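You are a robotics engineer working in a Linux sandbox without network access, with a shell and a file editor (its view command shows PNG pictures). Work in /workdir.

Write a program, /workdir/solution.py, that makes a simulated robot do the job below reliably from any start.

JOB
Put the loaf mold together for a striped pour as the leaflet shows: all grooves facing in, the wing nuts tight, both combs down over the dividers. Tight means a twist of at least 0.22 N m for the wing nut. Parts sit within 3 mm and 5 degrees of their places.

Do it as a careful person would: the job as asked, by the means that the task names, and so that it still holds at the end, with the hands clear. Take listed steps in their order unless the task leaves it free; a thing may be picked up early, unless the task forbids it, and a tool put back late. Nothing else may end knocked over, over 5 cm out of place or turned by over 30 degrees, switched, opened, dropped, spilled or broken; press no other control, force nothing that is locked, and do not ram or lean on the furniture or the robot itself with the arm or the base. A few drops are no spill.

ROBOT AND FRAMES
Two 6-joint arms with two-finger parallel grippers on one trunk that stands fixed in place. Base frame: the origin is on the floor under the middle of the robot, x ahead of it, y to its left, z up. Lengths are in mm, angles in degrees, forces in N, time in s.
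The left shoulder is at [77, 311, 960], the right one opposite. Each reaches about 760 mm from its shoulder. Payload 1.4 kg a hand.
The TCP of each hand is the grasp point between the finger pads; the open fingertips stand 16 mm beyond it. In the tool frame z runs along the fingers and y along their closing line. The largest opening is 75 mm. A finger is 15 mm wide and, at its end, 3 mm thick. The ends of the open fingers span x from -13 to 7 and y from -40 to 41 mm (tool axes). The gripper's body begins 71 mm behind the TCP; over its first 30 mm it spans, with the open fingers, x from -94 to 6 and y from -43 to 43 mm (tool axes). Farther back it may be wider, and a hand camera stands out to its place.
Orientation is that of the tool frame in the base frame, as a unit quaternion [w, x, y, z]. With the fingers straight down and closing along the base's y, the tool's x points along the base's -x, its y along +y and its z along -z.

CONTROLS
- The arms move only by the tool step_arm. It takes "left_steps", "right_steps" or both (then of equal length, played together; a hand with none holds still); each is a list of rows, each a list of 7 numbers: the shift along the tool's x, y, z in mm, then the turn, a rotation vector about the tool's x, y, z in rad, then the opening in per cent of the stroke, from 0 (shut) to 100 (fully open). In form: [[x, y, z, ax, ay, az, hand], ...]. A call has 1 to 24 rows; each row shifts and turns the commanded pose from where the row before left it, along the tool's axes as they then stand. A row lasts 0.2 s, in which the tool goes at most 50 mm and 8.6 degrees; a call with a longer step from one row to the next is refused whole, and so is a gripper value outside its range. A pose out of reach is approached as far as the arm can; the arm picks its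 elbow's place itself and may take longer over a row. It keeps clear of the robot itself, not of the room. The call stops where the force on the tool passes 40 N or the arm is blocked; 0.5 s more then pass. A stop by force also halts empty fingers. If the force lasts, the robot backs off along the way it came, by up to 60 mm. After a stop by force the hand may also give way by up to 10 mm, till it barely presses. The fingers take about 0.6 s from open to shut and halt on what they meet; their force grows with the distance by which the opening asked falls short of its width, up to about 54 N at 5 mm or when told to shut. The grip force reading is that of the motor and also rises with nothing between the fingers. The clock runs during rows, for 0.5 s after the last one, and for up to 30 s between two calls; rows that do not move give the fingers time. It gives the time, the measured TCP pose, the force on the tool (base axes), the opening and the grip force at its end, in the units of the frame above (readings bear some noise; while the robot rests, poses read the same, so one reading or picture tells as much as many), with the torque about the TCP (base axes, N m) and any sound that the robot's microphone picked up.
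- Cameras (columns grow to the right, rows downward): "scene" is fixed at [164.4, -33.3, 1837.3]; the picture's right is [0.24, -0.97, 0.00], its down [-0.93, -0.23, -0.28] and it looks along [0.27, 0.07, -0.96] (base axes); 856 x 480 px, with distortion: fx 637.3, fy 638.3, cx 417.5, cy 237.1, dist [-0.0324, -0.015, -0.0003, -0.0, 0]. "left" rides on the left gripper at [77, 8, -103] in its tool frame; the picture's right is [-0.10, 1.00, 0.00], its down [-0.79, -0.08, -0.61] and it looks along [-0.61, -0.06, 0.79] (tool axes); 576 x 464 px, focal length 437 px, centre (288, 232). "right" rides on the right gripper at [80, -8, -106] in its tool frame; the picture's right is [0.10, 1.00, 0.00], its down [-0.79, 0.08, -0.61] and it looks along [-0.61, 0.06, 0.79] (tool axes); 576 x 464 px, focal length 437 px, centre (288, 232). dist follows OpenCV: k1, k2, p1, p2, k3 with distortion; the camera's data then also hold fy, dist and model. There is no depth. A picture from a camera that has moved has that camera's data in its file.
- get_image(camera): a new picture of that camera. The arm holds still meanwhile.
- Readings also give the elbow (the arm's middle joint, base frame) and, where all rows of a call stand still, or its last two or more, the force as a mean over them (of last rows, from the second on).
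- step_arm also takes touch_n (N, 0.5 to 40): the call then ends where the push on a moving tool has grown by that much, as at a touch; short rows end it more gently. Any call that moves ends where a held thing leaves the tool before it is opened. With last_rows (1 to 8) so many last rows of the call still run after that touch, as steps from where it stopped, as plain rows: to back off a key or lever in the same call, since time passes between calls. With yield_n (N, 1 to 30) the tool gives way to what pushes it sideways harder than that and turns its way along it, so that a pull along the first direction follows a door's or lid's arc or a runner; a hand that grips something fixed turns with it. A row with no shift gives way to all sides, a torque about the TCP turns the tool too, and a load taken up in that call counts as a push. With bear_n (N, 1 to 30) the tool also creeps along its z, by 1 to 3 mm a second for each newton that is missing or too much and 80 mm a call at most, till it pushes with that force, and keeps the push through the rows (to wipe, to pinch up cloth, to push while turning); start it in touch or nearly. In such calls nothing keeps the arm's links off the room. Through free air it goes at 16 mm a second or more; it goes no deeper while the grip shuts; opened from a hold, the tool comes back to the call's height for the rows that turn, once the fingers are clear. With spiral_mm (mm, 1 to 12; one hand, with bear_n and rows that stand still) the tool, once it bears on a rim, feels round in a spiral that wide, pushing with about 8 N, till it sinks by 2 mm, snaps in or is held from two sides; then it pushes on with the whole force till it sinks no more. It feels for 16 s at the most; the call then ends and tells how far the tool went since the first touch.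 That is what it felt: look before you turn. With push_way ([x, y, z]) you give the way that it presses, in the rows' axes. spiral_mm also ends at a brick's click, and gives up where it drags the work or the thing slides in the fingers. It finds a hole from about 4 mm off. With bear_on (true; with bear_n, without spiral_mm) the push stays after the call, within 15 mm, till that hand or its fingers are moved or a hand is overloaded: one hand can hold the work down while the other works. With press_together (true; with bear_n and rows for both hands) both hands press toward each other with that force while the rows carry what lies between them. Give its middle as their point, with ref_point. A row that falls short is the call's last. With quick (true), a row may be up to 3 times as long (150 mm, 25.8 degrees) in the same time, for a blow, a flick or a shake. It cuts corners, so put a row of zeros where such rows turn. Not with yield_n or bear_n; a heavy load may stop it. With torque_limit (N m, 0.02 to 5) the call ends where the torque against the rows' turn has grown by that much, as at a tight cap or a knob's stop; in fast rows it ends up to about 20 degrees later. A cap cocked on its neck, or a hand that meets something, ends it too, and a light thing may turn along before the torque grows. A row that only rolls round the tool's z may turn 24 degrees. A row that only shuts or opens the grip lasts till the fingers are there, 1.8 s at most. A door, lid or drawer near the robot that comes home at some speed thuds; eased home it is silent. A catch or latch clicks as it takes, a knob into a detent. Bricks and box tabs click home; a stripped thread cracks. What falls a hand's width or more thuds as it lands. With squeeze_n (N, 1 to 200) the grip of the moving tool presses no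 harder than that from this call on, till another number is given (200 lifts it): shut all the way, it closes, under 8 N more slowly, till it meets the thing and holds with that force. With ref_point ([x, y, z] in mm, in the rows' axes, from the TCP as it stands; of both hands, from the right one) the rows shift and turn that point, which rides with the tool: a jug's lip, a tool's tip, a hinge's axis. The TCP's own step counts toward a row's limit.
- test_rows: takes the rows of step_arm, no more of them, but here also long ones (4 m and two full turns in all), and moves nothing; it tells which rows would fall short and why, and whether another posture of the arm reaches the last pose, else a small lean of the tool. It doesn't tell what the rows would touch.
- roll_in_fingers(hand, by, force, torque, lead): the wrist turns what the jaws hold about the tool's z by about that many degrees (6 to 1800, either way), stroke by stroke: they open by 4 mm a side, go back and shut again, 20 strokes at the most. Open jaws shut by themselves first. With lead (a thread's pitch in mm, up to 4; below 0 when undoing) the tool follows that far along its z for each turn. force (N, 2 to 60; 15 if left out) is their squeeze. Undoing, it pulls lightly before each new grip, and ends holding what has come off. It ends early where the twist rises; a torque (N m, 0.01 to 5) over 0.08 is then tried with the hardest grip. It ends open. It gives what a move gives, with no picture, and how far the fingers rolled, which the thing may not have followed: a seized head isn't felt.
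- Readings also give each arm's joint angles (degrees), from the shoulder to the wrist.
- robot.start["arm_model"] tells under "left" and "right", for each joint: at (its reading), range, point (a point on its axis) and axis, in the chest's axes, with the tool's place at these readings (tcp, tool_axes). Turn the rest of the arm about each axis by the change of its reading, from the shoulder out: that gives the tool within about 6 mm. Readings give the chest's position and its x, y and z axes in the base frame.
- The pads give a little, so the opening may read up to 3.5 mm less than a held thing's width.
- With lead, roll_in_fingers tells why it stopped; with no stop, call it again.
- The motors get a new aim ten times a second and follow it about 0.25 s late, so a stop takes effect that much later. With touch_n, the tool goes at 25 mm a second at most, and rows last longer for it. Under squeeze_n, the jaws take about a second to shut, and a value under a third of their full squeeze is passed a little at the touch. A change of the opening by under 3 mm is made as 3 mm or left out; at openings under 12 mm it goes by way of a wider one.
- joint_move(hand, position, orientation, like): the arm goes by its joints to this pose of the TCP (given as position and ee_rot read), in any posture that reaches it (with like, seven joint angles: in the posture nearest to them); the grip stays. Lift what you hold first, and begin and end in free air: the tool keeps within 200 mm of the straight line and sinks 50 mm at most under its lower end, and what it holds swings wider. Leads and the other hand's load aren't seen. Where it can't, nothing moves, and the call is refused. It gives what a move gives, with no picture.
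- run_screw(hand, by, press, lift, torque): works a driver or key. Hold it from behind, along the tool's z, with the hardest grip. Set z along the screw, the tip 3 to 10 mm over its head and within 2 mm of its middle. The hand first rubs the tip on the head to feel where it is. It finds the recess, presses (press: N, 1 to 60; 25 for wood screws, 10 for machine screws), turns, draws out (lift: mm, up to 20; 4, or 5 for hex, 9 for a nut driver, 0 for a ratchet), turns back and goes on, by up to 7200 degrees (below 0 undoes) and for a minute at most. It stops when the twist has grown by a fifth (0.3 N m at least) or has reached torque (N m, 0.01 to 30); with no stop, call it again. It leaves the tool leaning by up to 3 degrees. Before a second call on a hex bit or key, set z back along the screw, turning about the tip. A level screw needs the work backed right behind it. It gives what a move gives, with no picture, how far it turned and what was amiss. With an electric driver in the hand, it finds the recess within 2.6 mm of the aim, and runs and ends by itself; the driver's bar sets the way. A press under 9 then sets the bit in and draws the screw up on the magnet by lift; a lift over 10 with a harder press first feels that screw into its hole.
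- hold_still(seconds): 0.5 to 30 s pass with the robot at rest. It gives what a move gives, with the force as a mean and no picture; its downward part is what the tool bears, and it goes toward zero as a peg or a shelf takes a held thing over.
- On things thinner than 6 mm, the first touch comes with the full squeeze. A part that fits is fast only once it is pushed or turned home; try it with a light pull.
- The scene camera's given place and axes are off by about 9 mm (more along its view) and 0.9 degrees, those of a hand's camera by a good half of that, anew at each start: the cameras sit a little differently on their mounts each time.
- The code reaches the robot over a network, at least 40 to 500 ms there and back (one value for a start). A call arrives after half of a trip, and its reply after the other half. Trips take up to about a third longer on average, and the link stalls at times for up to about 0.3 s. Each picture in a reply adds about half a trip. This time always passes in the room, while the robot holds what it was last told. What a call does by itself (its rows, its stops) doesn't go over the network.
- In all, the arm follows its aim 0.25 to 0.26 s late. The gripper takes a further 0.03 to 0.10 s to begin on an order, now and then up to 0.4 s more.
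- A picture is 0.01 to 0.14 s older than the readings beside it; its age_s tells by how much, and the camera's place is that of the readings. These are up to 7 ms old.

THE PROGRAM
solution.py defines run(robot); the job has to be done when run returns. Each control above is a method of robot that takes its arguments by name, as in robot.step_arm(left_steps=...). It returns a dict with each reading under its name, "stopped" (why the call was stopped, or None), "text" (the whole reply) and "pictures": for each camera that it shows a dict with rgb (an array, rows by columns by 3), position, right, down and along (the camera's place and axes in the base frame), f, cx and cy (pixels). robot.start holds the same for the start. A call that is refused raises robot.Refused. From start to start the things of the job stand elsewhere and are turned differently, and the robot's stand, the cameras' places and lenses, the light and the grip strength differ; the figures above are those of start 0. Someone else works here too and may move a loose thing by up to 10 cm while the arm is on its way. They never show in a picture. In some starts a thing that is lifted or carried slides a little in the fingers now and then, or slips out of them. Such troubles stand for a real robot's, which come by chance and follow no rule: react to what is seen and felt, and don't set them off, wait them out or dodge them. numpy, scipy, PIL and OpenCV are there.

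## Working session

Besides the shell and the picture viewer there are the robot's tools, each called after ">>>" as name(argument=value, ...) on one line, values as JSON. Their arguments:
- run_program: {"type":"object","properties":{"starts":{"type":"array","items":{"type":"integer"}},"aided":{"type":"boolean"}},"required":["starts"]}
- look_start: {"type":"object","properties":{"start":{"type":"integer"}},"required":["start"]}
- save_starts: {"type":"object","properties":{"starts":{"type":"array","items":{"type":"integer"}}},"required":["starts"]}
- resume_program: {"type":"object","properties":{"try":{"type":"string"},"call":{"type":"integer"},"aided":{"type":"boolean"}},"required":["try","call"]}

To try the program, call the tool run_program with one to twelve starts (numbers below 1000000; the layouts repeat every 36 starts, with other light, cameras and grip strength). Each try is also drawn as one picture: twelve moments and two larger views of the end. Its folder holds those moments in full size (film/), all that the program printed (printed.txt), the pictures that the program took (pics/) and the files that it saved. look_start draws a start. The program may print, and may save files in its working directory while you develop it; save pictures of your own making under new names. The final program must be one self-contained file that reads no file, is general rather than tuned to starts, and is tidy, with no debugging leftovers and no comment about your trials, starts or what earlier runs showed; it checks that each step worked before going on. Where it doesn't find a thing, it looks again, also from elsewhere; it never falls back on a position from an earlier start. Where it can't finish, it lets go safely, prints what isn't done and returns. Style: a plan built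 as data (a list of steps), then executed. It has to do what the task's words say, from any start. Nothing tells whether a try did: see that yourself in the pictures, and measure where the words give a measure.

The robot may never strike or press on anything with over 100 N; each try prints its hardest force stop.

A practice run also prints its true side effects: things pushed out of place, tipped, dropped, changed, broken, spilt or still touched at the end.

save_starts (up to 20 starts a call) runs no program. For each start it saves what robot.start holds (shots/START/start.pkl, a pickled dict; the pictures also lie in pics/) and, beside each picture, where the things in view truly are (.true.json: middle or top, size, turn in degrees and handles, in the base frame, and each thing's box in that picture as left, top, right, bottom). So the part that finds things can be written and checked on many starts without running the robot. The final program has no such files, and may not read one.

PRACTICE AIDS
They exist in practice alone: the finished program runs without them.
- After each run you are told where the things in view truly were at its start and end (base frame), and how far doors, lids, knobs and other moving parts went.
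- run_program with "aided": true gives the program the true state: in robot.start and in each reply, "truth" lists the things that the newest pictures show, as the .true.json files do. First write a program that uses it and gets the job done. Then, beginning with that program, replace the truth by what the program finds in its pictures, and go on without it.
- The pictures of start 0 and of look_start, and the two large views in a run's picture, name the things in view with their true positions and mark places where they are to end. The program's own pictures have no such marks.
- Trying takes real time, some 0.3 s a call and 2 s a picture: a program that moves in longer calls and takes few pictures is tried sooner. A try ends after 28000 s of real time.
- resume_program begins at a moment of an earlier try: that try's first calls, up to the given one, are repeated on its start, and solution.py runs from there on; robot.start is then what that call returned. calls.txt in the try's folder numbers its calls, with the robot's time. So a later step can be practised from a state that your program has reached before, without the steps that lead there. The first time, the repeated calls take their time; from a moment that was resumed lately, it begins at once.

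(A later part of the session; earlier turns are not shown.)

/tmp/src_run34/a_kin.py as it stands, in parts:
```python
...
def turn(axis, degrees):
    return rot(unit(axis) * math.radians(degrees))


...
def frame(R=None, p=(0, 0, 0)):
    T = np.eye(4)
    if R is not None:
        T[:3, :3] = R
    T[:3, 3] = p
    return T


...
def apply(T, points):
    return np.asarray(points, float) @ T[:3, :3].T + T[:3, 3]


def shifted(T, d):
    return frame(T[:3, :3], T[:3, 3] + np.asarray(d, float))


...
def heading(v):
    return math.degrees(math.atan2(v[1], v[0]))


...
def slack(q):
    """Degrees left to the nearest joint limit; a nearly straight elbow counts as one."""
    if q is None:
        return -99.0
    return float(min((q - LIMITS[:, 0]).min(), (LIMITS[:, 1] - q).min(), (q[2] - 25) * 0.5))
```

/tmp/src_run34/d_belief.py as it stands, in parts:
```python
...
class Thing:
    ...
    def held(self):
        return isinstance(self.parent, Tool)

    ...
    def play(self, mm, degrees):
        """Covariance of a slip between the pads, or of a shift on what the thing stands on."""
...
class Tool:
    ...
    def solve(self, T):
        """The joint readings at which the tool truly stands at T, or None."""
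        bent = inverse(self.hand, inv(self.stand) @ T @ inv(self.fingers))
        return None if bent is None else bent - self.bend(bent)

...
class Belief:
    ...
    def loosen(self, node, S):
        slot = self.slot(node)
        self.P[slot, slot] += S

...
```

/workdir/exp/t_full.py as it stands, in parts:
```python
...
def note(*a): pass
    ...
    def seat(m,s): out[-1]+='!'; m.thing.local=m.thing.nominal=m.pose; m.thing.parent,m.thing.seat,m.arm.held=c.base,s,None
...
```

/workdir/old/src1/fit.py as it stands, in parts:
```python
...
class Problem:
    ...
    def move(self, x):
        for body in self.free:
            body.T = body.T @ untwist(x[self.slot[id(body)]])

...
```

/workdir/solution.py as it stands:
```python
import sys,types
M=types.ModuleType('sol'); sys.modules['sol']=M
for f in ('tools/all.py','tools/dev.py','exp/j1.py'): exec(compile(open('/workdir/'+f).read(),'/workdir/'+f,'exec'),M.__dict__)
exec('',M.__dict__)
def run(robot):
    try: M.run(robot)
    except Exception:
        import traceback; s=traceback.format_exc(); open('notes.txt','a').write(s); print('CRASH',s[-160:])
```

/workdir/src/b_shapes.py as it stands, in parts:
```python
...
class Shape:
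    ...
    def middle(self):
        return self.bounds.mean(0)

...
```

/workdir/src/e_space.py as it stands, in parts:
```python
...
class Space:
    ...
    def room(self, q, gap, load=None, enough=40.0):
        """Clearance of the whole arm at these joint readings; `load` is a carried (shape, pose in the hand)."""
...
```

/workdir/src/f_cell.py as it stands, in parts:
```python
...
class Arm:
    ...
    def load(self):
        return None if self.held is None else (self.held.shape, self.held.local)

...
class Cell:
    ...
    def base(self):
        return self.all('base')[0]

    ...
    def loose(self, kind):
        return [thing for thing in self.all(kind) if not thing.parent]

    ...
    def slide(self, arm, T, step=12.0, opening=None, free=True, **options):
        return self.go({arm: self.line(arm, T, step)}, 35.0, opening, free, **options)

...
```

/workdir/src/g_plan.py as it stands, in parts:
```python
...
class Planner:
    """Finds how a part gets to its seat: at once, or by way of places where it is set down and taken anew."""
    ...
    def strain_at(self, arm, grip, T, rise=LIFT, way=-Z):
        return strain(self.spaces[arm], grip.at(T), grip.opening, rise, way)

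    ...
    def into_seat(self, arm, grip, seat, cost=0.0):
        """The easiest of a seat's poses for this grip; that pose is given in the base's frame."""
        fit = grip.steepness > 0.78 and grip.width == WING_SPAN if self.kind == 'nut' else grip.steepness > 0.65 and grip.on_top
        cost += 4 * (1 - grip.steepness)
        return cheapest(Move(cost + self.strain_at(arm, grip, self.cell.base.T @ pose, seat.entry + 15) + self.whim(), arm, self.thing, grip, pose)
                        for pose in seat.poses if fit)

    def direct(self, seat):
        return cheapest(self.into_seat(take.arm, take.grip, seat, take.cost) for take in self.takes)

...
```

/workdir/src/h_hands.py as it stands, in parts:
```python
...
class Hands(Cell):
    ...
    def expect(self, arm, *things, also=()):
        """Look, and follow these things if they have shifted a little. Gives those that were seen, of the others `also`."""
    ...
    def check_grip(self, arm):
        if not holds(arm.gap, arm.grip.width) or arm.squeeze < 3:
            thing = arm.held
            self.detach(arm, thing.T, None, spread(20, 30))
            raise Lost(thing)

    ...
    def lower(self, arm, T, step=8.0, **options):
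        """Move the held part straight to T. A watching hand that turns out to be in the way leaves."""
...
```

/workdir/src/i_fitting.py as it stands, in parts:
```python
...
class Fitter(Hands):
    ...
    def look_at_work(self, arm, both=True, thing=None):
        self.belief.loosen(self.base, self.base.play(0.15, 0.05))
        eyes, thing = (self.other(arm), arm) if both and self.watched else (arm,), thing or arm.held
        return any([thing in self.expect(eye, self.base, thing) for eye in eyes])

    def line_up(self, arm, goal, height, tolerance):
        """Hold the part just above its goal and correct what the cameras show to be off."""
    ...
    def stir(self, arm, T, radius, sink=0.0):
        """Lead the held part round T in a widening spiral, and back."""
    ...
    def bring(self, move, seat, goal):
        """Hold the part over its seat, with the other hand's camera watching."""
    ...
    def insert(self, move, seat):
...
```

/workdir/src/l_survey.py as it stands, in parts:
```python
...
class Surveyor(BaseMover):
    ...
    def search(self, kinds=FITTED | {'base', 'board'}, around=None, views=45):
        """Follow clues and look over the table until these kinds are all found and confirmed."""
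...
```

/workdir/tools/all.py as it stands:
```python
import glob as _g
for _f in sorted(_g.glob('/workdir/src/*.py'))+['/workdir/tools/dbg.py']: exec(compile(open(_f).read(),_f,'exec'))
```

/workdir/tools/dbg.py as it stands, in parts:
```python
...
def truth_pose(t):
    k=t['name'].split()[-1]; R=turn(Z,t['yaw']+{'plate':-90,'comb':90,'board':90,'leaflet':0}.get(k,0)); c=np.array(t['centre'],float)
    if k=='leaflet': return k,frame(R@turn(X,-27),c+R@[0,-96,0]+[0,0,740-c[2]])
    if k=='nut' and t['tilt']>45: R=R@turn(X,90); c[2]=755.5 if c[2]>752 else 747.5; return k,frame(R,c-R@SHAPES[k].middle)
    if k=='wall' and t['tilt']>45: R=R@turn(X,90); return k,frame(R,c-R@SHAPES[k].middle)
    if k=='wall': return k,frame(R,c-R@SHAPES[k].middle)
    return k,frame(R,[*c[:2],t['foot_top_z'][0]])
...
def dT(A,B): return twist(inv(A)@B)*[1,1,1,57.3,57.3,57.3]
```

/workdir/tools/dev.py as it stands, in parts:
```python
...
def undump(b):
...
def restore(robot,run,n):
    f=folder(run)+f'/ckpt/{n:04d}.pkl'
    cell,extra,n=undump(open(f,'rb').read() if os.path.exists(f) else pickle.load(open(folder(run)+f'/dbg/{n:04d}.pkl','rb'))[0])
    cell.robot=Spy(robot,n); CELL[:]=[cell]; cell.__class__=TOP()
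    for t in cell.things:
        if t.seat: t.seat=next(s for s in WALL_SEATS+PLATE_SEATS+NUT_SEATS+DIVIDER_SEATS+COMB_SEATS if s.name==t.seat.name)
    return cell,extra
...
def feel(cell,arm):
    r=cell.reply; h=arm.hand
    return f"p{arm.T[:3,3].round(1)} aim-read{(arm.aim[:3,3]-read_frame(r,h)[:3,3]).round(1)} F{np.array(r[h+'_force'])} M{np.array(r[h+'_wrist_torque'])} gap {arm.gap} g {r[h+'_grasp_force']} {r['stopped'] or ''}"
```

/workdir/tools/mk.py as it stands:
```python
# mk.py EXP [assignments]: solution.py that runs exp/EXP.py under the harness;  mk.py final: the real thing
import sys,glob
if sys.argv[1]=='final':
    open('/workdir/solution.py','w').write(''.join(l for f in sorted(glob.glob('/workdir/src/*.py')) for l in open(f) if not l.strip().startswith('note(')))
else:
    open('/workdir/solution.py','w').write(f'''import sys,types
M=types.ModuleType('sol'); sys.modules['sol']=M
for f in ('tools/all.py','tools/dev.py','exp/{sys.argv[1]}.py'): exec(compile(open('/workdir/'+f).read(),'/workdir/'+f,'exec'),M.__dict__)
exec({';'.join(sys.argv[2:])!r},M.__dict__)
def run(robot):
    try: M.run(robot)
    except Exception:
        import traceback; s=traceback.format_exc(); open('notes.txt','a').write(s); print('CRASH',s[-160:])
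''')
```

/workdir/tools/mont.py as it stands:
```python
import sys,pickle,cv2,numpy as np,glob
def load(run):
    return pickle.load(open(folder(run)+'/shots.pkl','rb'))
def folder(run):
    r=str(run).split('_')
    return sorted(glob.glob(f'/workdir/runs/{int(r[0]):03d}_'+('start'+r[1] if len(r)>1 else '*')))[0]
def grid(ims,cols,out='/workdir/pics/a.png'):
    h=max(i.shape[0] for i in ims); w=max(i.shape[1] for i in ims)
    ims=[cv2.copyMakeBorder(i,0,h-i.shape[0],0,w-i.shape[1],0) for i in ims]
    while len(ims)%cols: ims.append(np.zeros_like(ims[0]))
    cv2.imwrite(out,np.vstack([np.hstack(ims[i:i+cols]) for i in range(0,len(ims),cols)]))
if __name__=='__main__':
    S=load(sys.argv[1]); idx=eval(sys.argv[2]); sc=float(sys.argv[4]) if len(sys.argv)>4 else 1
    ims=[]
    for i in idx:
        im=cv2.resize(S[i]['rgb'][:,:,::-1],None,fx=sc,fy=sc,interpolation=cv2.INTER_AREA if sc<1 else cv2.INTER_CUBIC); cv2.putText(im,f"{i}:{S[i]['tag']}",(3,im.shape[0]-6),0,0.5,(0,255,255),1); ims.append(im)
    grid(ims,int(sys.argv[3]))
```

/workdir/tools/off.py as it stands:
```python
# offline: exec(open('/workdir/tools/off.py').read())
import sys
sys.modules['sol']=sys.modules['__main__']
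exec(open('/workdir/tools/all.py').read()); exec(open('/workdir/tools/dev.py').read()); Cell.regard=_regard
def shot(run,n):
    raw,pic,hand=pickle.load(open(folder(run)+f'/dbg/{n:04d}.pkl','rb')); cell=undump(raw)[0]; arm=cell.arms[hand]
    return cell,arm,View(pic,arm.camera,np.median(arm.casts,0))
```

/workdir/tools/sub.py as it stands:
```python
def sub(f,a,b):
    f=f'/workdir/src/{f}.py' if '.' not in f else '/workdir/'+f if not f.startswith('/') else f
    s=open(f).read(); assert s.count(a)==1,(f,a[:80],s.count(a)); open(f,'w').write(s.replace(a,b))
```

```bash
cd /workdir; sed -n 80,140p tools/dev.py; grep -n "STEP 8" runs/035_start184/notes.txt runs/035_start215/notes.txt; tools/m 35_215 0 2000 | grep -A22 "START wing nut 3" | cut -c1-140
```

```text
        cell.add(Thing(k,T),S)
    cell.mark_clips(); cell.surveyed=True
    return cell
def report(c,s):
    out=[]; left=list(c.things); A=[];B=[]
    for t in all_truth(s):
        k,T=truth_pose(t); m=apply(T,SHAPES[k].middle)
        for x in left:
            if x.kind==k and k in('base','board','plate') and np.linalg.norm(x.middle-m)<60: A.append(m[:2]);B.append(x.middle[:2])
    A=np.array(A);B=np.array(B);a=(A-A.mean(0))@[1,1j];b=(B-B.mean(0))@[1,1j];R=turn(Z,np.degrees(np.angle((b*a.conj()).sum())));W=frame(R,[*(B.mean(0)-R[:2,:2]@A.mean(0)),0]); out.append(f'[off {np.linalg.norm(A.mean(0)-B.mean(0)):.0f}]')
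    for t in all_truth(s):
        k,T=truth_pose(t); T=W@T; m=apply(T,SHAPES[k].middle)
        th=min([x for x in left if x.kind==k],key=lambda x:np.linalg.norm(x.middle-m),default=None)
        if th is None or np.linalg.norm(th.middle-m)>25: out.append(f'NO-{k}{m[:2].round()}'); continue
        left.remove(th); d=np.linalg.norm(th.middle-m); a=min(apart(th.T,T@frame(turn(ax,180 if ax is not None else 0) if ax is not None else None))[1] for ax in (None,X,Y,Z))
        fl=k in('wall','plate','comb') and upright(T) and (not upright(th.T) or k!='comb' and th.T[:3,1]@T[:3,1]<0)
        if d>8 or a>(28 if k=='nut' else 5) or fl: out.append(f'{k}:{d:.0f}/{a:.0f}{"F" if fl else ""}')
    return ' '.join(out+[f'+{x.kind}{x.middle[:2].round()}' for x in left])+f' table {c.table.near},{c.table.right}'
def tell(cell,kind):
    cell.robot.get_image(camera='scene')
    for t in cell.robot.truth or []:
        if t['name'].endswith(kind): note('   truth',t['name'],t['centre'],'yaw',t['yaw'],'tilt',t['tilt'],t['foot_top_z'],{k:v for k,v in t.items() if k not in('name','centre','size','yaw','tilt','foot_top_z','box')})
def feel(cell,arm):
    r=cell.reply; h=arm.hand
    return f"p{arm.T[:3,3].round(1)} aim-read{(arm.aim[:3,3]-read_frame(r,h)[:3,3]).round(1)} F{np.array(r[h+'_force'])} M{np.array(r[h+'_wrist_torque'])} gap {arm.gap} g {r[h+'_grasp_force']} {r['stopped'] or ''}"
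runs/035_start184/notes.txt:440:[734] STEP 8 start wing nut 1 cpu 212
runs/035_start215/notes.txt:340:[537] STEP 8 start wing nut 1 cpu 118
[903] START wing nut 3
[910] follow base 0.98 [-2.03 0.5 0.08 -0.05 -0.01 0.1 ]
[911] line up [ 0.64 0.66 2.56 0.61 -0.25 0. ] 0.92
[913] line up [ 0.66 -0.15 3.9 0.12 -0.03 0. ] 0.68
[916] pressed [ 1.28 0.21 0.01 0.16 0.94 -3.24] p[334.1 -69.9 858.5] F[0.3 0. 1.6] gap 34.4 g 15.6 
[919] line up [ 1.1 0.03 0.14 -0.09 -0.05 -0. ] 1.1
[921] line up [ 0.45 -0.12 5.4 -0.13 0.01 0. ] 0.46
[925] pressed [-0.88 -1.18 0.45 -0.36 -0.34 -2.21] p[337.6 -68.6 859.3] F[ 0.7 -1.5 0.2] gap 34.4 g 15.3 
[928] line up [ 2.03 0.38 5.21 0.22 0.02 -0. ] 2.06
[930] line up [ 0.06 -1.15 5.95 -0.25 0.24 0. ] 1.15
[932] line up [-1.98 -0.4 6.18 -0.24 0.22 0. ] 2.02
[934] line up [-1.14 0.71 4. 0.2 0.09 -0. ] 1.35
[938] pressed [-1.17 -3.47 0.63 -3.86 8.26 0.43] p[336.5 -68. 858.4] F[-0.5 -0.5 1.1] gap 33.8 g 14.6 
[941] line up [-0.82 -0.74 5.85 -0.21 0.41 0. ] 1.11
[943] line up [-0.31 -0.39 6.29 -0.09 0.3 0. ] 0.5
[947] pressed [ 1.06 0.06 -0.2 0.4 0.48 -0.51] p[337.1 -69.6 858.2] F[-1.7 -2.2 0.5] gap 33.9 g 15.7 
[952] started [ 0.33 0.05 -0.27 -0.1 0.27 -0.54]
[952] STEP 13 tighten wing nut 3 cpu 149
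[952] TIGHTEN wing nut 3 right 0 -115 70 115
[958] wings True 1.8 skew 0 height -0.17 roll 56 gap 34.0
[959] stroke -109 p[337.1 -67.3 855.9] F[-0.3 0.4 1. ] gap 34.0 g 26.3 
[965] wings True 2.0 skew 0 height -0.34 roll 71 gap 34.0
[967] stroke -109 p[337.4 -67.4 856.5] F[-0.5 0.6 1.7] gap 34.0 g 25.9 
```

```bash
cd /workdir; grep -n "def truth_pose" -A16 tools/all.py; cat > exp/p1.py <<'E'
FROM=None
class P(Job):
    def true_off(self,seat):
        tr=self.robot.truth or []
        b=[truth_pose(t) for t in tr if t['name'].endswith('base')]
        ns=[(truth_pose(t)[1],t) for t in tr if t['name'].endswith('nut')]
        if not b or not ns: return None
        B=b[0][1]
        best=min(((np.linalg.norm(N[:3,3]-apply(B,s.place)),N,t,s) for N,t in ns for s in NUT_SEATS),key=lambda e:e[0])
        return (best[1][:3,3]-apply(B,best[3].place)).round(1), 'tilt',best[2]['tilt'],'yaw',best[2]['yaw']
    def start_nut(self, move, seat):
        arm, nut = move.arm, move.thing
        note('START', seat.name)
        def goal():
            return self.base.T @ move.pose @ frame(turn(Z, heading((inv(self.base.T @ move.pose) @ nut.T)[:3, 0])))
        self.bring(move, seat, self.base.T @ move.pose)
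        for attempt in range(7):
            self.line_up(arm, goal, 4, 0.7); note('      true',self.true_off(seat))
            self.lower(arm, shifted(goal(), -3 * Z), 2.0, free=False)
            if attempt%2:
                self.stir(arm, shifted(goal(), -3 * Z), 2)
            self.belief.loosen(nut, nut.play(0.5, 8))
            self.look_at_work(arm)
            note('   pressed', dT(self.base.T @ move.pose, nut.T), feel(self, arm)); note('      true',self.true_off(seat))
            z0=arm.T[2,3]; T0=arm.T
            for up in (2,4,6,8,10,13,16,20):
                self.slide(arm,shifted(T0,up*Z),4.0,free=False)
                note('      pull',up,round(arm.T[2,3]-z0,1),feel(self,arm))
                if arm.T[2,3]-z0>6: break
            self.check_grip(arm)
        raise SystemExit
def run(robot):
    job,first=restore(robot,*FROM)
    try: PLAN[first][1](job,*PLAN[first][2:])
    except (SystemExit,Trouble) as e: note('END',e)
E
python tools/mk.py p1 "FROM=('35_184',734)"
```

```text
(no output)
```

>>> resume_program(try="035_start184", call=734, aided=true)

```text
start 184: the program ran to its end; ended at 1193 s after 105 calls; force stops 0; side effects: mo nut is still touched; picture: runs/036_start184/film.png
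truly, at the start (base frame, mm): mold base middle [502.0, 29.0, 789.0], turned 17.0 degrees; long wall middle [503.0, 548.0, 751.0], turned -168.0 degrees; grooved end plate middle [591.0, 324.0, 783.0], turned -87.0 degrees; long wall middle [523.0, 394.0, 783.0], turned 3.0 degrees; grooved end plate middle [461.0, 318.0, 783.0], turned -87.0 degrees; divider middle [560.0, -164.0, 790.0], turned 0.0 degrees; divider middle [560.0, -204.0, 790.0], turned 0.0 degrees; divider middle [560.0, -244.0, 790.0], turned 0.0 degrees; spacer comb middle [574.0, -300.0, 767.0], turned -90.0 degrees; spacer comb middle [574.0, -345.0, 767.0], turned -90.0 degrees; wing nut middle [621.0, -388.0, 750.0], turned -93.0 degrees; wing nut middle [457.0, -294.0, 755.0], turned 142.0 degrees; wing nut middle [378.0, -184.0, 747.0], turned -155.0 degrees; wing nut middle [471.0, -392.0, 747.0], turned 150.0 degrees; mold wall board middle [524.0, 366.0, 750.0], turned -87.0 degrees; mold divider board middle [535.0, -260.0, 754.0], turned -90.0 degrees
truly, at the end (base frame, mm): mold base middle [399.0, 29.0, 789.0], turned 82.0 degrees; long wall middle [459.0, 20.0, 796.0], turned -98.0 degrees; grooved end plate middle [413.0, 135.0, 796.0], turned 81.0 degrees; long wall middle [339.0, 38.0, 796.0], turned 82.0 degrees; grooved end plate middle [385.0, -77.0, 796.0], turned -99.0 degrees; divider middle [560.0, -164.0, 790.0], turned 0.0 degrees; divider middle [560.0, -204.0, 790.0], turned 0.0 degrees; divider middle [560.0, -244.0, 790.0], turned 0.0 degrees; spacer comb middle [574.0, -300.0, 767.0], turned -90.0 degrees; spacer comb middle [574.0, -345.0, 767.0], turned -90.0 degrees; wing nut middle [558.0, -422.0, 749.0], turned -114.0 degrees; wing nut middle [349.0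, 115.0, 846.0], turned 39.0 degrees; wing nut middle [436.0, -346.0, 757.0], turned 169.0 degrees; wing nut middle [485.0, -436.0, 749.0], turned -162.0 degrees; mold wall board middle [524.0, 366.0, 750.0], turned -87.0 degrees; mold divider board middle [535.0, -260.0, 754.0], turned -90.0 degrees
```

```bash
cd /workdir; grep -v "votes\|line up" runs/036_start184/notes.txt | sed 's/M\[[^]]*\] //; s/  */ /g' | cut -c1-150
```

```text
[734] TAKE nut right [ 411.99 -453.81 749.81] lean 4 [ 0. 0. -1.] 35.0
[742] at grip [ 0.97 -1.69 0.83 0.32 0.16 -0.07]
[744] shut p[ 412.6 -454.1 758.5] aim-read[-1.7 1. -1.5] F[ 0.9 -0.4 0. ] gap 34.4 g 17.9 
[745] lifted p[ 413.7 -454.6 803.5] aim-read[ 1.5 -0.2 3.5] F[ 0.7 0.7 -0.5] gap 34.4 g 19.0 
[746] in hand [ 0.12 -1.51 0.49 0.75 -0.13 -0.09]
[746] START wing nut 1
[761] true (array([3.6, 1.3, 8. ]), 'tilt', 1, 'yaw', 38.0)
[764] pressed [ 1.58 0.14 -0.67 -0.18 0.62 0.33] p[339.5 115.7 856.8] aim-read[-3.3 -0.4 -5.4] F[0.7 0.1 2.8] gap 34.4 g 18.1 
[764] true (array([3.6, 1.3, 0. ]), 'tilt', 1, 'yaw', 38.0)
[765] pull 2 3.6 p[338.7 116.9 860.4] aim-read[-0.9 0.5 0.1] F[-0.7 -0.1 -0.2] gap 34.4 g 18.6 
[766] pull 4 5.0 p[340.6 116.6 861.9] aim-read[-0.1 -1. 1.8] F[-1.5 0.5 -0.4] gap 34.4 g 18.2 
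[767] pull 6 8.4 p[339.6 115.7 865.3] aim-read[-1.2 -0.7 -0.1] F[0.8 0.9 0.3] gap 34.4 g 17.6 
[776] true (array([ 1.6, -0.7, 3. ]), 'tilt', 1, 'yaw', 38.0)
[780] pressed [ 0.94 0.38 -0.42 -0.07 0.57 0.35] p[338.9 115.3 856.8] aim-read[-0.6 0.4 -2.3] F[-2.3 -1.5 0. ] gap 34.4 g 17.8 
[780] true (array([2.6, 1.3, 0. ]), 'tilt', 0, 'yaw', 38.0)
[781] pull 2 1.4 p[339.4 115.1 858.2] aim-read[-0.8 0.7 1.8] F[ 0.9 -0.2 -1.2] gap 34.4 g 17.9 
[782] pull 4 4.6 p[340. 114.6 861.3] aim-read[-1.6 2.3 4.1] F[-0.6 -1.8 -0.2] gap 34.4 g 18.3 
[783] pull 6 5.9 p[338.3 115.3 862.7] aim-read[-0.5 1.6 3.4] F[1.9 2.4 0.2] gap 34.4 g 17.9 
[784] pull 8 7.2 p[339. 114.7 864. ] aim-read[ 0.7 0. -0.1] F[-0.1 0.1 0.9] gap 34.4 g 18.1 
[787] follow nut 0.86 [ 0.38 1.14 -1.13 0.12 -1.18 1.74]
[793] true (array([3.6, 1.3, 6. ]), 'tilt', 0, 'yaw', 39.0)
[796] pressed [ 1.42 -0.37 -0.33 -0.14 -1.27 3. ] p[340.6 114.7 859. ] aim-read[-0.7 -1.2 -5.6] F[0.2 0.8 1.3] gap 34.4 g 18.1 
[796] true (array([2.6, 1.3, 0. ]), 'tilt', 0, 'yaw', 39.0)
[797] pull 2 1.1 p[341.1 113.3 860.1] aim-read[-0.1 1.5 1.3] F[-1. -1.1 -0.5] gap 34.4 g 17.6 
[798] pull 4 7.0 p[340.4 115.3 865.9] aim-read[-1.4 1.3 -0.7] F[-1.2 -0.8 -0.5] gap 34.4 g 18.2 
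[801] true (array([1.6, 1.3, 6. ]), 'tilt', 1, 'yaw', 39.0)
[805] pressed [-2.93 2.19 -1.48 0.22 -1.62 4.21] p[336. 112.9 857.4] aim-read[ 3.3 1.6 -2.9] F[-0.7 -1.6 0.8] gap 34.2 g 17.2 
[805] true (array([-1.4, -0.7, 0. ]), 'tilt', 1, 'yaw', 41.0)
[806] pull 2 0.2 p[335.6 112.7 857.6] aim-read[ 0.9 -0.3 1.2] F[-1.2 -2.1 -0.8] gap 34.2 g 17.7 
[807] pull 4 1.3 p[336.3 112.9 858.7] aim-read[ 1.1 -0.1 5.1] F[ 1.8 2.2 -1.9] gap 34.2 g 18.1 
[808] pull 6 1.3 p[335.5 112.7 858.8] aim-read[1. 0.2 8.5] F[ 0.7 0.2 -1.3] gap 34.2 g 17.3 
[809] pull 8 1.2 p[336.4 112.9 858.6] aim-read[ 1.1 -0.3 11.1] F[ 0.9 0.8 -1.7] gap 34.2 g 18.4 
[810] pull 10 11.5 p[337.9 115.5 868.9] aim-read[-0.9 -2.4 3. ] F[ 1.8 3.6 -0.5] gap 34.4 g 18.6 
[815] true (array([1.6, 0.3, 3. ]), 'tilt', 1, 'yaw', 41.0)
[818] pressed [ 0.59 -0.57 -0.21 0.09 0.37 3.98] p[341.3 114.3 859.9] aim-read[-0.7 -1.2 -6.4] F[-0.5 -0.3 1.4] gap 34.4 g 17.5 
[818] true (array([1.6, 0.3, 0. ]), 'tilt', 1, 'yaw', 41.0)
[819] pull 2 4.1 p[341.9 115.1 864. ] aim-read[-0.4 -0.4 -2.1] F[-1.2 -1.7 -0.9] gap 34.4 g 18.1 
[820] pull 4 2.7 p[341.8 114.8 862.5] aim-read[-0.1 0.2 3.7] F[2.7 1.8 0. ] gap 34.4 g 18.2 
[821] pull 6 7.4 p[341.2 114.1 867.3] aim-read[-0.2 0.3 2. ] F[-0.5 -0.9 0.2] gap 34.4 g 17.8 
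[830] true (array([-0.4, 0.3, -1. ]), 'tilt', 0, 'yaw', 40.0)
[834] pressed [-2.23 0.33 -1.09 0.04 -0.97 2.85] p[339.2 113.8 860.1] aim-read[ 0.5 2.1 -3.6] F[-2.6 -3.3 -0.6] gap 34.2 g 15.2 
[834] true (array([-0.4, 0.3, -1. ]), 'tilt', 0, 'yaw', 40.0)
[835] pull 2 -0.2 p[338.6 113.4 859.8] aim-read[-0.5 0.6 0.8] F[-6.4 -9. 0.9] gap 34.4 g 15.4 
[836] pull 4 0.3 p[339.2 113.5 860.4] aim-read[-0.3 1.3 6.1] F[-3.2 -4.4 -1.9] gap 34.2 g 15.0 
[837] pull 6 0.7 p[339.8 113.2 860.8] aim-read[-0.4 0.8 8.1] F[-1.3 -1.6 -3.7] gap 34.2 g 15.3 
[838] pull 8 0.8 p[339.8 113.5 860.8] aim-read[-1.7 0.3 10. ] F[ 0.9 1. -2.9] gap 34.2 g 15.2 
[839] pull 10 0.8 p[340.6 113.5 860.9] aim-read[-1.3 1.1 13.9] F[-3.8 -4.7 -3.6] gap 34.2 g 15.7 
[839] END a straight move leads out of reach
```

```bash
cd /workdir; grep -A18 "^#839" runs/036_start184/replies.txt | grep -i "right_joint\|allow"; grep -n "LIMITS\|def slack" -A3 src/a_kin.py | head -40; python - <<'E'
import glob,re,numpy as np
A=[]
for f in sorted(glob.glob('/workdir/runs/03[245]_*/notes.txt')):
    last=None
    for l in open(f):
        if 'pressed' in l: last=[float(x) for x in re.search(r'pressed\s*\[([^\]]*)\]',l).group(1).split()[:3]]
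        elif ' started' in l: A.append([np.hypot(*last[:2]),last[2]])
A=np.array(A); print(len(A),np.percentile(A[:,0],[25,50,75,90,97]),np.percentile(A[:,1],[3,10,25,50,75,90,97]))
E
sed -n 1,200p src/a_kin.py | grep -n "def solve" -A22
```

```text
right_joint angles: [50.3, 65.4, 0.0, 30.2, 86.6, 88.5, 101.4]
right joints allow a turn about the tool's z of: [10.0, 0.0]
118:LIMITS = np.array([[-148, 173], [-88, 118], [2, 175], [-88, 88], [2, 178], [-118, 118]], float)
119-UPPER, FORE, FORE_BEND = 264.0, math.hypot(245, 60), math.atan2(60, 245)
120-WRIST, HAND, CRANK = 74.0, 166.3, 44.0
121-TOOL_DOWN = np.diag([-1.0, 1.0, -1.0])
--
192:def slack(q):
193-    """Degrees left to the nearest joint limit; a nearly straight elbow counts as one."""
194-    if q is None:
195-        return -99.0
196:    return float(min((q - LIMITS[:, 0]).min(), (LIMITS[:, 1] - q).min(), (q[2] - 25) * 0.5))
132 [0.25       0.41701257 0.62127    0.80014666 1.0618614 ] [-1.2956 -1.04   -0.88   -0.625  -0.44   -0.141   0.0907]
```

```bash
cd /workdir; cat exp/t_state.py | head -30; cat > exp/t_n.py <<'E'
import sys; sys.path.insert(0,'/workdir/tools')
exec(open('/workdir/tools/off.py').read())
from mont import folder
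cell=undump(open(folder('35_184')+'/ckpt/0734.pkl','rb').read())[0]; cell.__class__=Job
seat=NUT_SEATS[0]
for nut in cell.loose('nut'):
    p=Planner(cell,nut); out=[]
    for take in p.takes:
        m=p.into_seat(take.arm,take.grip,seat,take.cost)
        if m:
            T=take.grip.at(cell.base.T@m.pose); q=take.arm.tool.solve(T)
            out.append((round(m.cost,1),round(take.cost,1),take.arm.hand,round(math.degrees(math.acos(take.grip.steepness))),round(slack(q),1),round(slack(take.arm.tool.solve(shifted(T,15*Z))),1),round(p.spaces[take.arm].room(q,take.grip.opening,None,12),1)))
    print(nut.middle.round(),nut.failures,sorted(out)[:7])
E
python exp/t_n.py
```

```text
import sys; A=sys.argv[1:]; sys.argv=['x']
exec(open('/workdir/exp/t_full.py').read())
c=undump(open(folder(A[0])+f'/ckpt/{int(A[1]):04d}.pkl','rb').read())[0]; c.__class__=TOP()
for nut in c.loose('nut'):
    if upright(nut.T): continue
    t0=time.time(); P=Planner(c,nut); R=P.rough_takes()
    print(nut.middle.round(),round(heading(nut.T[:3,0])),round(nut.T[2,2],2),len(P.takes),len(R),[(show(m),m.grip.width) for m in R[:6]],f'{time.time()-t0:.1f}s')
    if not R: m=P.sweep(); print('  sweep',m and ((m.rest-nut.T)[:2,3].round(),show(m)),f'{time.time()-t0:.1f}s')
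[ 422. -347.  758.] 0 [(np.float64(4.8), 2.3, 'right', 8, 16.0, 14.6, 10.8), (np.float64(4.8), 2.4, 'right', 12, 17.2, 15.9, 10.8), (np.float64(4.9), 2.3, 'right', 4, 14.7, 13.2, 10.9), (np.float64(4.9), 2.4, 'right', 16, 18.2, 17.0, 10.7), (np.float64(4.9), 2.7, 'right', 20, 21.8, 20.6, 12), (np.float64(5.0), 2.5, 'right', 16, 17.3, 15.9, 12), (np.float64(5.0), 2.5, 'right', 20, 19.1, 18.0, 10.7)]
[ 412. -454.  750.] 0 [(np.float64(4.8), 2.1, 'right', 4, 14.9, 13.4, 10.8), (np.float64(4.8), 2.4, 'right', 16, 16.8, 15.4, 12), (np.float64(4.8), 2.5, 'right', 20, 21.4, 20.2, 12), (np.float64(4.9), 2.7, 'right', 24, 25.5, 24.4, 12), (np.float64(5.0), 2.1, 'right', 0, 13.4, 11.7, 10.3), (np.float64(5.1), 3.0, 'right', 28, 29.1, 28.1, 12), (np.float64(5.4), 2.1, 'right', 4, 11.5, 9.7, 10.3)]
[ 471. -437.  749.] 0 [(np.float64(4.9), 2.6, 'right', 20, 21.4, 20.2, 12), (np.float64(4.9), 2.8, 'right', 24, 25.4, 24.4, 12), (np.float64(5.0), 2.5, 'right', 16, 16.8, 15.4, 12), (np.float64(5.1), 2.9, 'right', 28, 29.0, 28.1, 12), (np.float64(5.3), 2.6, 'right', 4, 14.5, 13.0, 10.9), (np.float64(5.3), 3.1, 'right', 32, 32.4, 31.5, 12), (np.float64(5.4), 2.5, 'right', 0, 13.0, 11.3, 10.2)]
[ 544. -423.  750.] 0 [(np.float64(5.0), 2.8, 'right', 22, 23.6, 22.5, 12), (np.float64(5.1), 2.8, 'right', 18, 19.5, 18.2, 12), (np.float64(5.1), 2.9, 'right', 26, 27.4, 26.3, 12), (np.float64(5.3), 3.1, 'right', 30, 30.7, 29.8, 12), (np.float64(5.5), 2.8, 'right', 14, 14.5, 13.0, 12), (np.float64(5.5), 3.3, 'right', 34, 33.9, 33.0, 12), (np.float64(5.9), 3.5, 'right', 38, 36.8, 36.0, 12.0)]
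```

```bash
cd /workdir; grep -A18 "^#7\(4[7-9]\|5[0-9]\) step_arm {'right" runs/036_start184/replies.txt | grep -i "^#\|right_joint\|right_position\|stopped" | head -20; cat >> exp/t_n.py <<'E'
nut=cell.loose('nut')[1]; p=Planner(cell,nut); m=p.direct(seat); print(m.arm.tool.solve(m.grip.at(cell.base.T@m.pose)), m.grip.at(cell.base.T@m.pose)[:3,3])
cell=undump(pickle.load(open(folder('36_184')+'/dbg/0746.pkl','rb'))[0])[0]; cell.__class__=Job
arm=cell.arms['right']; p=Planner(cell,arm.held); take=arm.taken
for pose in seat.poses:
    T=take.grip.at(cell.base.T@pose); q=arm.tool.solve(T); print(round(heading(pose[:3,0])), q is not None and q.round(), round(slack(q),1), round(p.strain_at(arm,take.grip,cell.base.T@pose,15),1))
print(arm.held.failures)
E
python exp/t_n.py | tail -27
```

```text
#748 step_arm {'right_steps': 24}
right_position: [342.5, 122.5, 880.7]
right_joint angles: [50.1, 52.7, 0.0, 51.8, 72.3, 86.0, 102.7]
#753 step_arm {'right_steps': 3}
right_position: [347.2, 120.8, 867.4]
right_joint angles: [49.7, 54.1, 0.0, 52.1, 71.1, 86.4, 102.1]
#756 step_arm {'right_steps': 1}
right_position: [350.4, 120.7, 867.5]
right_joint angles: [49.4, 54.2, 0.0, 52.0, 70.7, 86.3, 101.9]
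#758 step_arm {'right_steps': 1}
right_position: [347.4, 119.1, 866.2]
right_joint angles: [49.5, 54.0, 0.0, 52.5, 70.9, 86.2, 102.1]
[ 422. -347.  758.] 0 [(np.float64(4.8), 2.3, 'right', 8, 16.0, 14.6, 10.8), (np.float64(4.8), 2.4, 'right', 12, 17.2, 15.9, 10.8), (np.float64(4.9), 2.3, 'right', 4, 14.7, 13.2, 10.9), (np.float64(4.9), 2.4, 'right', 16, 18.2, 17.0, 10.7), (np.float64(4.9), 2.7, 'right', 20, 21.8, 20.6, 12), (np.float64(5.0), 2.5, 'right', 16, 17.3, 15.9, 12), (np.float64(5.0), 2.5, 'right', 20, 19.1, 18.0, 10.7)]
[ 412. -454.  750.] 0 [(np.float64(4.8), 2.1, 'right', 4, 14.9, 13.4, 10.8), (np.float64(4.8), 2.4, 'right', 16, 16.8, 15.4, 12), (np.float64(4.8), 2.5, 'right', 20, 21.4, 20.2, 12), (np.float64(4.9), 2.7, 'right', 24, 25.5, 24.4, 12), (np.float64(5.0), 2.1, 'right', 0, 13.4, 11.7, 10.3), (np.float64(5.1), 3.0, 'right', 28, 29.1, 28.1, 12), (np.float64(5.4), 2.1, 'right', 4, 11.5, 9.7, 10.3)]
[ 471. -437.  749.] 0 [(np.float64(4.9), 2.6, 'right', 20, 21.4, 20.2, 12), (np.float64(4.9), 2.8, 'right', 24, 25.4, 24.4, 12), (np.float64(5.0), 2.5, 'right', 16, 16.8, 15.4, 12), (np.float64(5.1), 2.9, 'right', 28, 29.0, 28.1, 12), (np.float64(5.3), 2.6, 'right', 4, 14.5, 13.0, 10.9), (np.float64(5.3), 3.1, 'right', 32, 32.4, 31.5, 12), (np.float64(5.4), 2.5, 'right', 0, 13.0, 11.3, 10.2)]
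[ 544. -423.  750.] 0 [(np.float64(5.0), 2.8, 'right', 22, 23.6, 22.5, 12), (np.float64(5.1), 2.8, 'right', 18, 19.5, 18.2, 12), (np.float64(5.1), 2.9, 'right', 26, 27.4, 26.3, 12), (np.float64(5.3), 3.1, 'right', 30, 30.7, 29.8, 12), (np.float64(5.5), 2.8, 'right', 14, 14.5, 13.0, 12), (np.float64(5.5), 3.3, 'right', 34, 33.9, 33.0, 12), (np.float64(5.9), 3.5, 'right', 38, 36.8, 36.0, 12.0)]
[ 49.28  53.3   54.75  68.95  85.63 102.44] [338.08 111.96 858.34]Traceback (most recent call last):
  File "/workdir/exp/t_n.py", line 15, in <module>
    cell=undump(pickle.load(open(folder('36_184')+'/dbg/0746.pkl','rb'))[0])[0]; cell.__class__=Job
         ~~~~~~^^^^^^^^^^^^^^^^^^^^^^^^^^^^^^^^^^^^^^^^^^^^^^^^^^^^^^^^^^^^^
  File "<string>", line 50, in undump
AttributeError: Can't get attribute 'P' on <module '__main__' from '/workdir/exp/t_n.py'>
```

```bash
cd /workdir; cp -r src /tmp/src_run35
cat > /tmp/e1.py <<'E'
import sys; sys.path.insert(0,'/workdir/tools')
from sub import sub
sub('j_nuts','''    def start_nut(self, move, seat):
        """Set the nut on the stud until it is seen to have centred itself on the thread."""
''','''    def withstands_pull(self, arm):
        """True if what the hand holds keeps it from rising under a light pull."""
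        start = arm.T
        for height in (4, 6, 8):
            self.slide(arm, shifted(start, height * Z), 4.0, free=False)
            note('      pull', height, round(arm.T[2, 3] - start[2, 3], 1), feel(self, arm))
            if arm.T[2, 3] - start[2, 3] > 3:
                return False
        self.check_grip(arm)
        return True

    def start_nut(self, move, seat):
        """Set the nut on the stud until both cameras see that the thread has drawn it in, or a pull shows it."""
''')
sub('j_nuts','''        for attempt in range(4):
            self.line_up(arm, goal, 3 + attempt, 0.7)''','''        for attempt in range(5):
            self.line_up(arm, goal, 3 + min(attempt, 2), 0.7)''')
sub('j_nuts','1.5 + 0.5 * attempt)','1.6 + 0.4 * attempt)')
sub('j_nuts','''            self.look_at_work(arm)
            note('   pressed', dT(self.base.T @ move.pose, nut.T), feel(self, arm))
''','''            eyes = self.look_at_work(arm)
            note('   pressed', dT(self.base.T @ move.pose, nut.T), eyes, feel(self, arm))
''')
sub('j_nuts','''if math.hypot(np.linalg.norm(off[:2]) / 1.3, max(0, off[2] + 0.4) / 0.7) < 1:''','''if eyes == 2 and math.hypot(np.linalg.norm(off[:2]) / 0.85, max(0, off[2] + 0.6) / 0.4) < 1 or self.withstands_pull(arm):''')
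sub('i_fitting','''    def look_at_work(self, arm, both=True, thing=None):
''','''    def look_at_work(self, arm, both=True, thing=None):
        """Look at the part and the base. Gives the number of cameras that saw the part."""
''')
sub('i_fitting','return any([thing in self.expect(eye, self.base, thing) for eye in eyes])','return sum(thing in self.expect(eye, self.base, thing) for eye in eyes)')
E
python /tmp/e1.py; tools/m 35_181 440 520 | cut -c1-130 | head -30; tools/m 35_181 0 440 | grep -B7 "TROUBLE" | cut -c1-130 | head -70
```

```text
[441] line up [ 1.04 0.12 82.41 -0.07 -0.45 -0.24] 1.19
[443] line up [ 1.48 0.55 77.11 0.16 -0.11 0.22] 1.76
[445] line up [ 1.61 0.27 78.02 0.16 -0.25 -0.07] 1.66
[447] line up [-1.01 -0.29 81.06 -0.15 0.13 0.01] 1.05
[449] engage [-1.07 -0.45 73.13 -0.11 0.24 0.02] [-3.42 -4.33] p[311.4 -77.7 893.3] F[ 0.9 -0.9 -3.7] gap 21.9 g 53.1 
[451] sunk [-1.64 -1.06 62.36 -0.1 0.06 0.01] [62.47 62.25] p[312.3 -78.2 882.5] F[ 0.3 0.5 -0.4] gap 21.9 g 52.8 stoppe
[455] line up [ 0.99 0.09 71.62 0.15 -0.75 -0.05] 1.02
[457] line up [ 0.86 0.15 70.53 0.08 -0.78 -0.04] 0.9
[459] line up [ 1.3 1.05 65.99 0.44 -0.46 -0.12] 1.82
[461] line up [ 0.88 0.21 67.02 -0.15 -0.1 0.26] 1.12
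[463] engage [ 0.64 0.39 62.81 0.04 0.03 -0.07] [0.21 0.1 ] p[310.4 -76.3 883. ] F[ 0.9 -2.4 0.7] gap 21.9 g 52.9 
[465] engage [ 0.76 -0.42 62.97 0.03 0.26 -0.12] [ 0.8 -0.18] p[311.1 -75.6 883.1] F[ 0.2 -1.2 -0.7] gap 21.9 g 53.2 
[467] engage [ 0.69 -0.57 62.11 -0.05 -0.18 0.03] [-0.89 -0.21] p[311.3 -76.1 882.3] F[ 0.2 -1.8 -0.3] gap 21.9 g 52.8 
[470] line up [ 0.86 -0.62 66.18 0.11 -0.29 0.06] 1.12
[472] line up [ 0.77 -0.5 69.83 -0.01 -0.16 0.07] 0.99
[474] line up [ 0.77 -0.03 67.67 -0.03 -0.17 0.03] 0.77
[476] line up [ 0.17 0.83 69.39 0.31 0.01 -0. ] 0.85
[478] engage [ 0.64 0.03 59.21 0.03 -0.19 0.04] [-3.8 -3.1] p[310.8 -76.3 879.4] F[ 0.3 -0.2 -2.6] gap 21.9 g 53.0 
[481] sunk [ 0.11 0.29 0.41 -0.09 -0.26 0.24] [-0.08 0.89] p[311. -76.9 820.6] F[ 0.3 0. -0.1] gap 21.9 g 53.0 stopped i
[481] centre [0.17 0. 0. ]
[486] seated [ 0.01 -0.09 0.16 0.09 -0.08 0.07]
[486] STEP 6 fit end plate 1 cpu 167
[486] TAKE plate right [349.79 193.76 783.32] lean 48 [-0. -0. -1.] 11.8
[496] at grip [ 3.63 -3.21 2.45 0.29 0.07 -0.45]
[497] shut p[345.8 192.1 806.1] F[ 0.5 -0.4 0.1] gap 11.3 g 53.1 
[498] lifted p[345. 190.1 858.6] F[-0.3 0.7 -1.3] gap 11.3 g 52.6 
[499] in hand [ 1.3 -0.21 0.17 0.07 -2.96 -0.26]
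[499] TROUBLE no place to put a plate down
[499] RECOVER no place to put a plate down []
[503] TROUBLE no place to put a plate down
[157] in hand [ 1.32 0.88 0.52 -1.59 -0.91 -0.21]
[157] PUT nut [ 356.25 -516.68 747.65]
[162] down [-0.47 0.17 0.56 -0.12 0.18 -0.19] p[ 348.6 -516.2 765.1] F[0.4 1. 2.3] gap 8.4 g 30.5 
[166] TAKE nut right [ 348.51 -523.21 747.24] lean 20 [ 0.28 -0.96 -0. ] 35.0
[174] at grip [ 1.2 0.06 -2.62 0.13 0.01 -0.06]
[176] shut p[ 344.8 -528.9 758.4] F[-1.4 0.1 3.7] gap 33.5 g 14.4 
[177] lifted p[ 345.5 -530.3 781.9] F[-0.2 -0.2 0.3] gap 3.8 g 0.0 stopped in row 4 (right hand): the held thing left th
[177] TROUBLE lost sight of a nut
[177] RECOVER lost sight of a nut ['nut']
[182] cover ['nut']
[184] found nut [ 351.14 -528.17 739.42] 136 0.07 0.98 33 2
[184] examine nut [ 351.14 -528.17 741.42]
[186] TAKE nut right [ 403.96 -237.51 747.03] lean 8 [0.31 0.95 0.1 ] 34.0
[193] TROUBLE lost sight of a nut
--
[213] in hand [ 0.48 -3.76 0.32 -3.92 1.62 -0.71]
[213] PUT nut [323.25 147.22 748. ]
[219] down [-0.1 -1.76 0.36 -0.17 0.22 -0.15] p[324.8 147.7 771.3] F[-0.1 -0.2 0.7] gap 33.8 g 15.8 
[223] TAKE nut right [ 350.41 -526.22 747.8 ] lean 16 [-0.28 0.96 -0.04] 35.0
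[232] at grip [ 1.15 -0.3 -2.86 0.16 0.06 0.04]
[234] shut p[ 347.3 -532. 758. ] F[-1.5 -0.2 3. ] gap 33.5 g 15.5 
[235] lifted p[ 347.6 -533.4 778.2] F[-1.2 1.7 0.4] gap 12.7 g 0.1 stopped in row 3 (right hand): the held thing left th
[235] TROUBLE lost sight of a nut
[235] RECOVER lost sight of a nut ['nut']
[240] cover ['nut']
[243] found nut [ 353.17 -530. 743.81] 146 0.01 0.92 30 4
[243] examine nut [ 353.17 -530. 745.81]
[245] TAKE nut right [ 403.65 -238.67 747.37] lean 9 [0.33 0.94 0.07] 34.0
[251] TROUBLE lost sight of a nut
```

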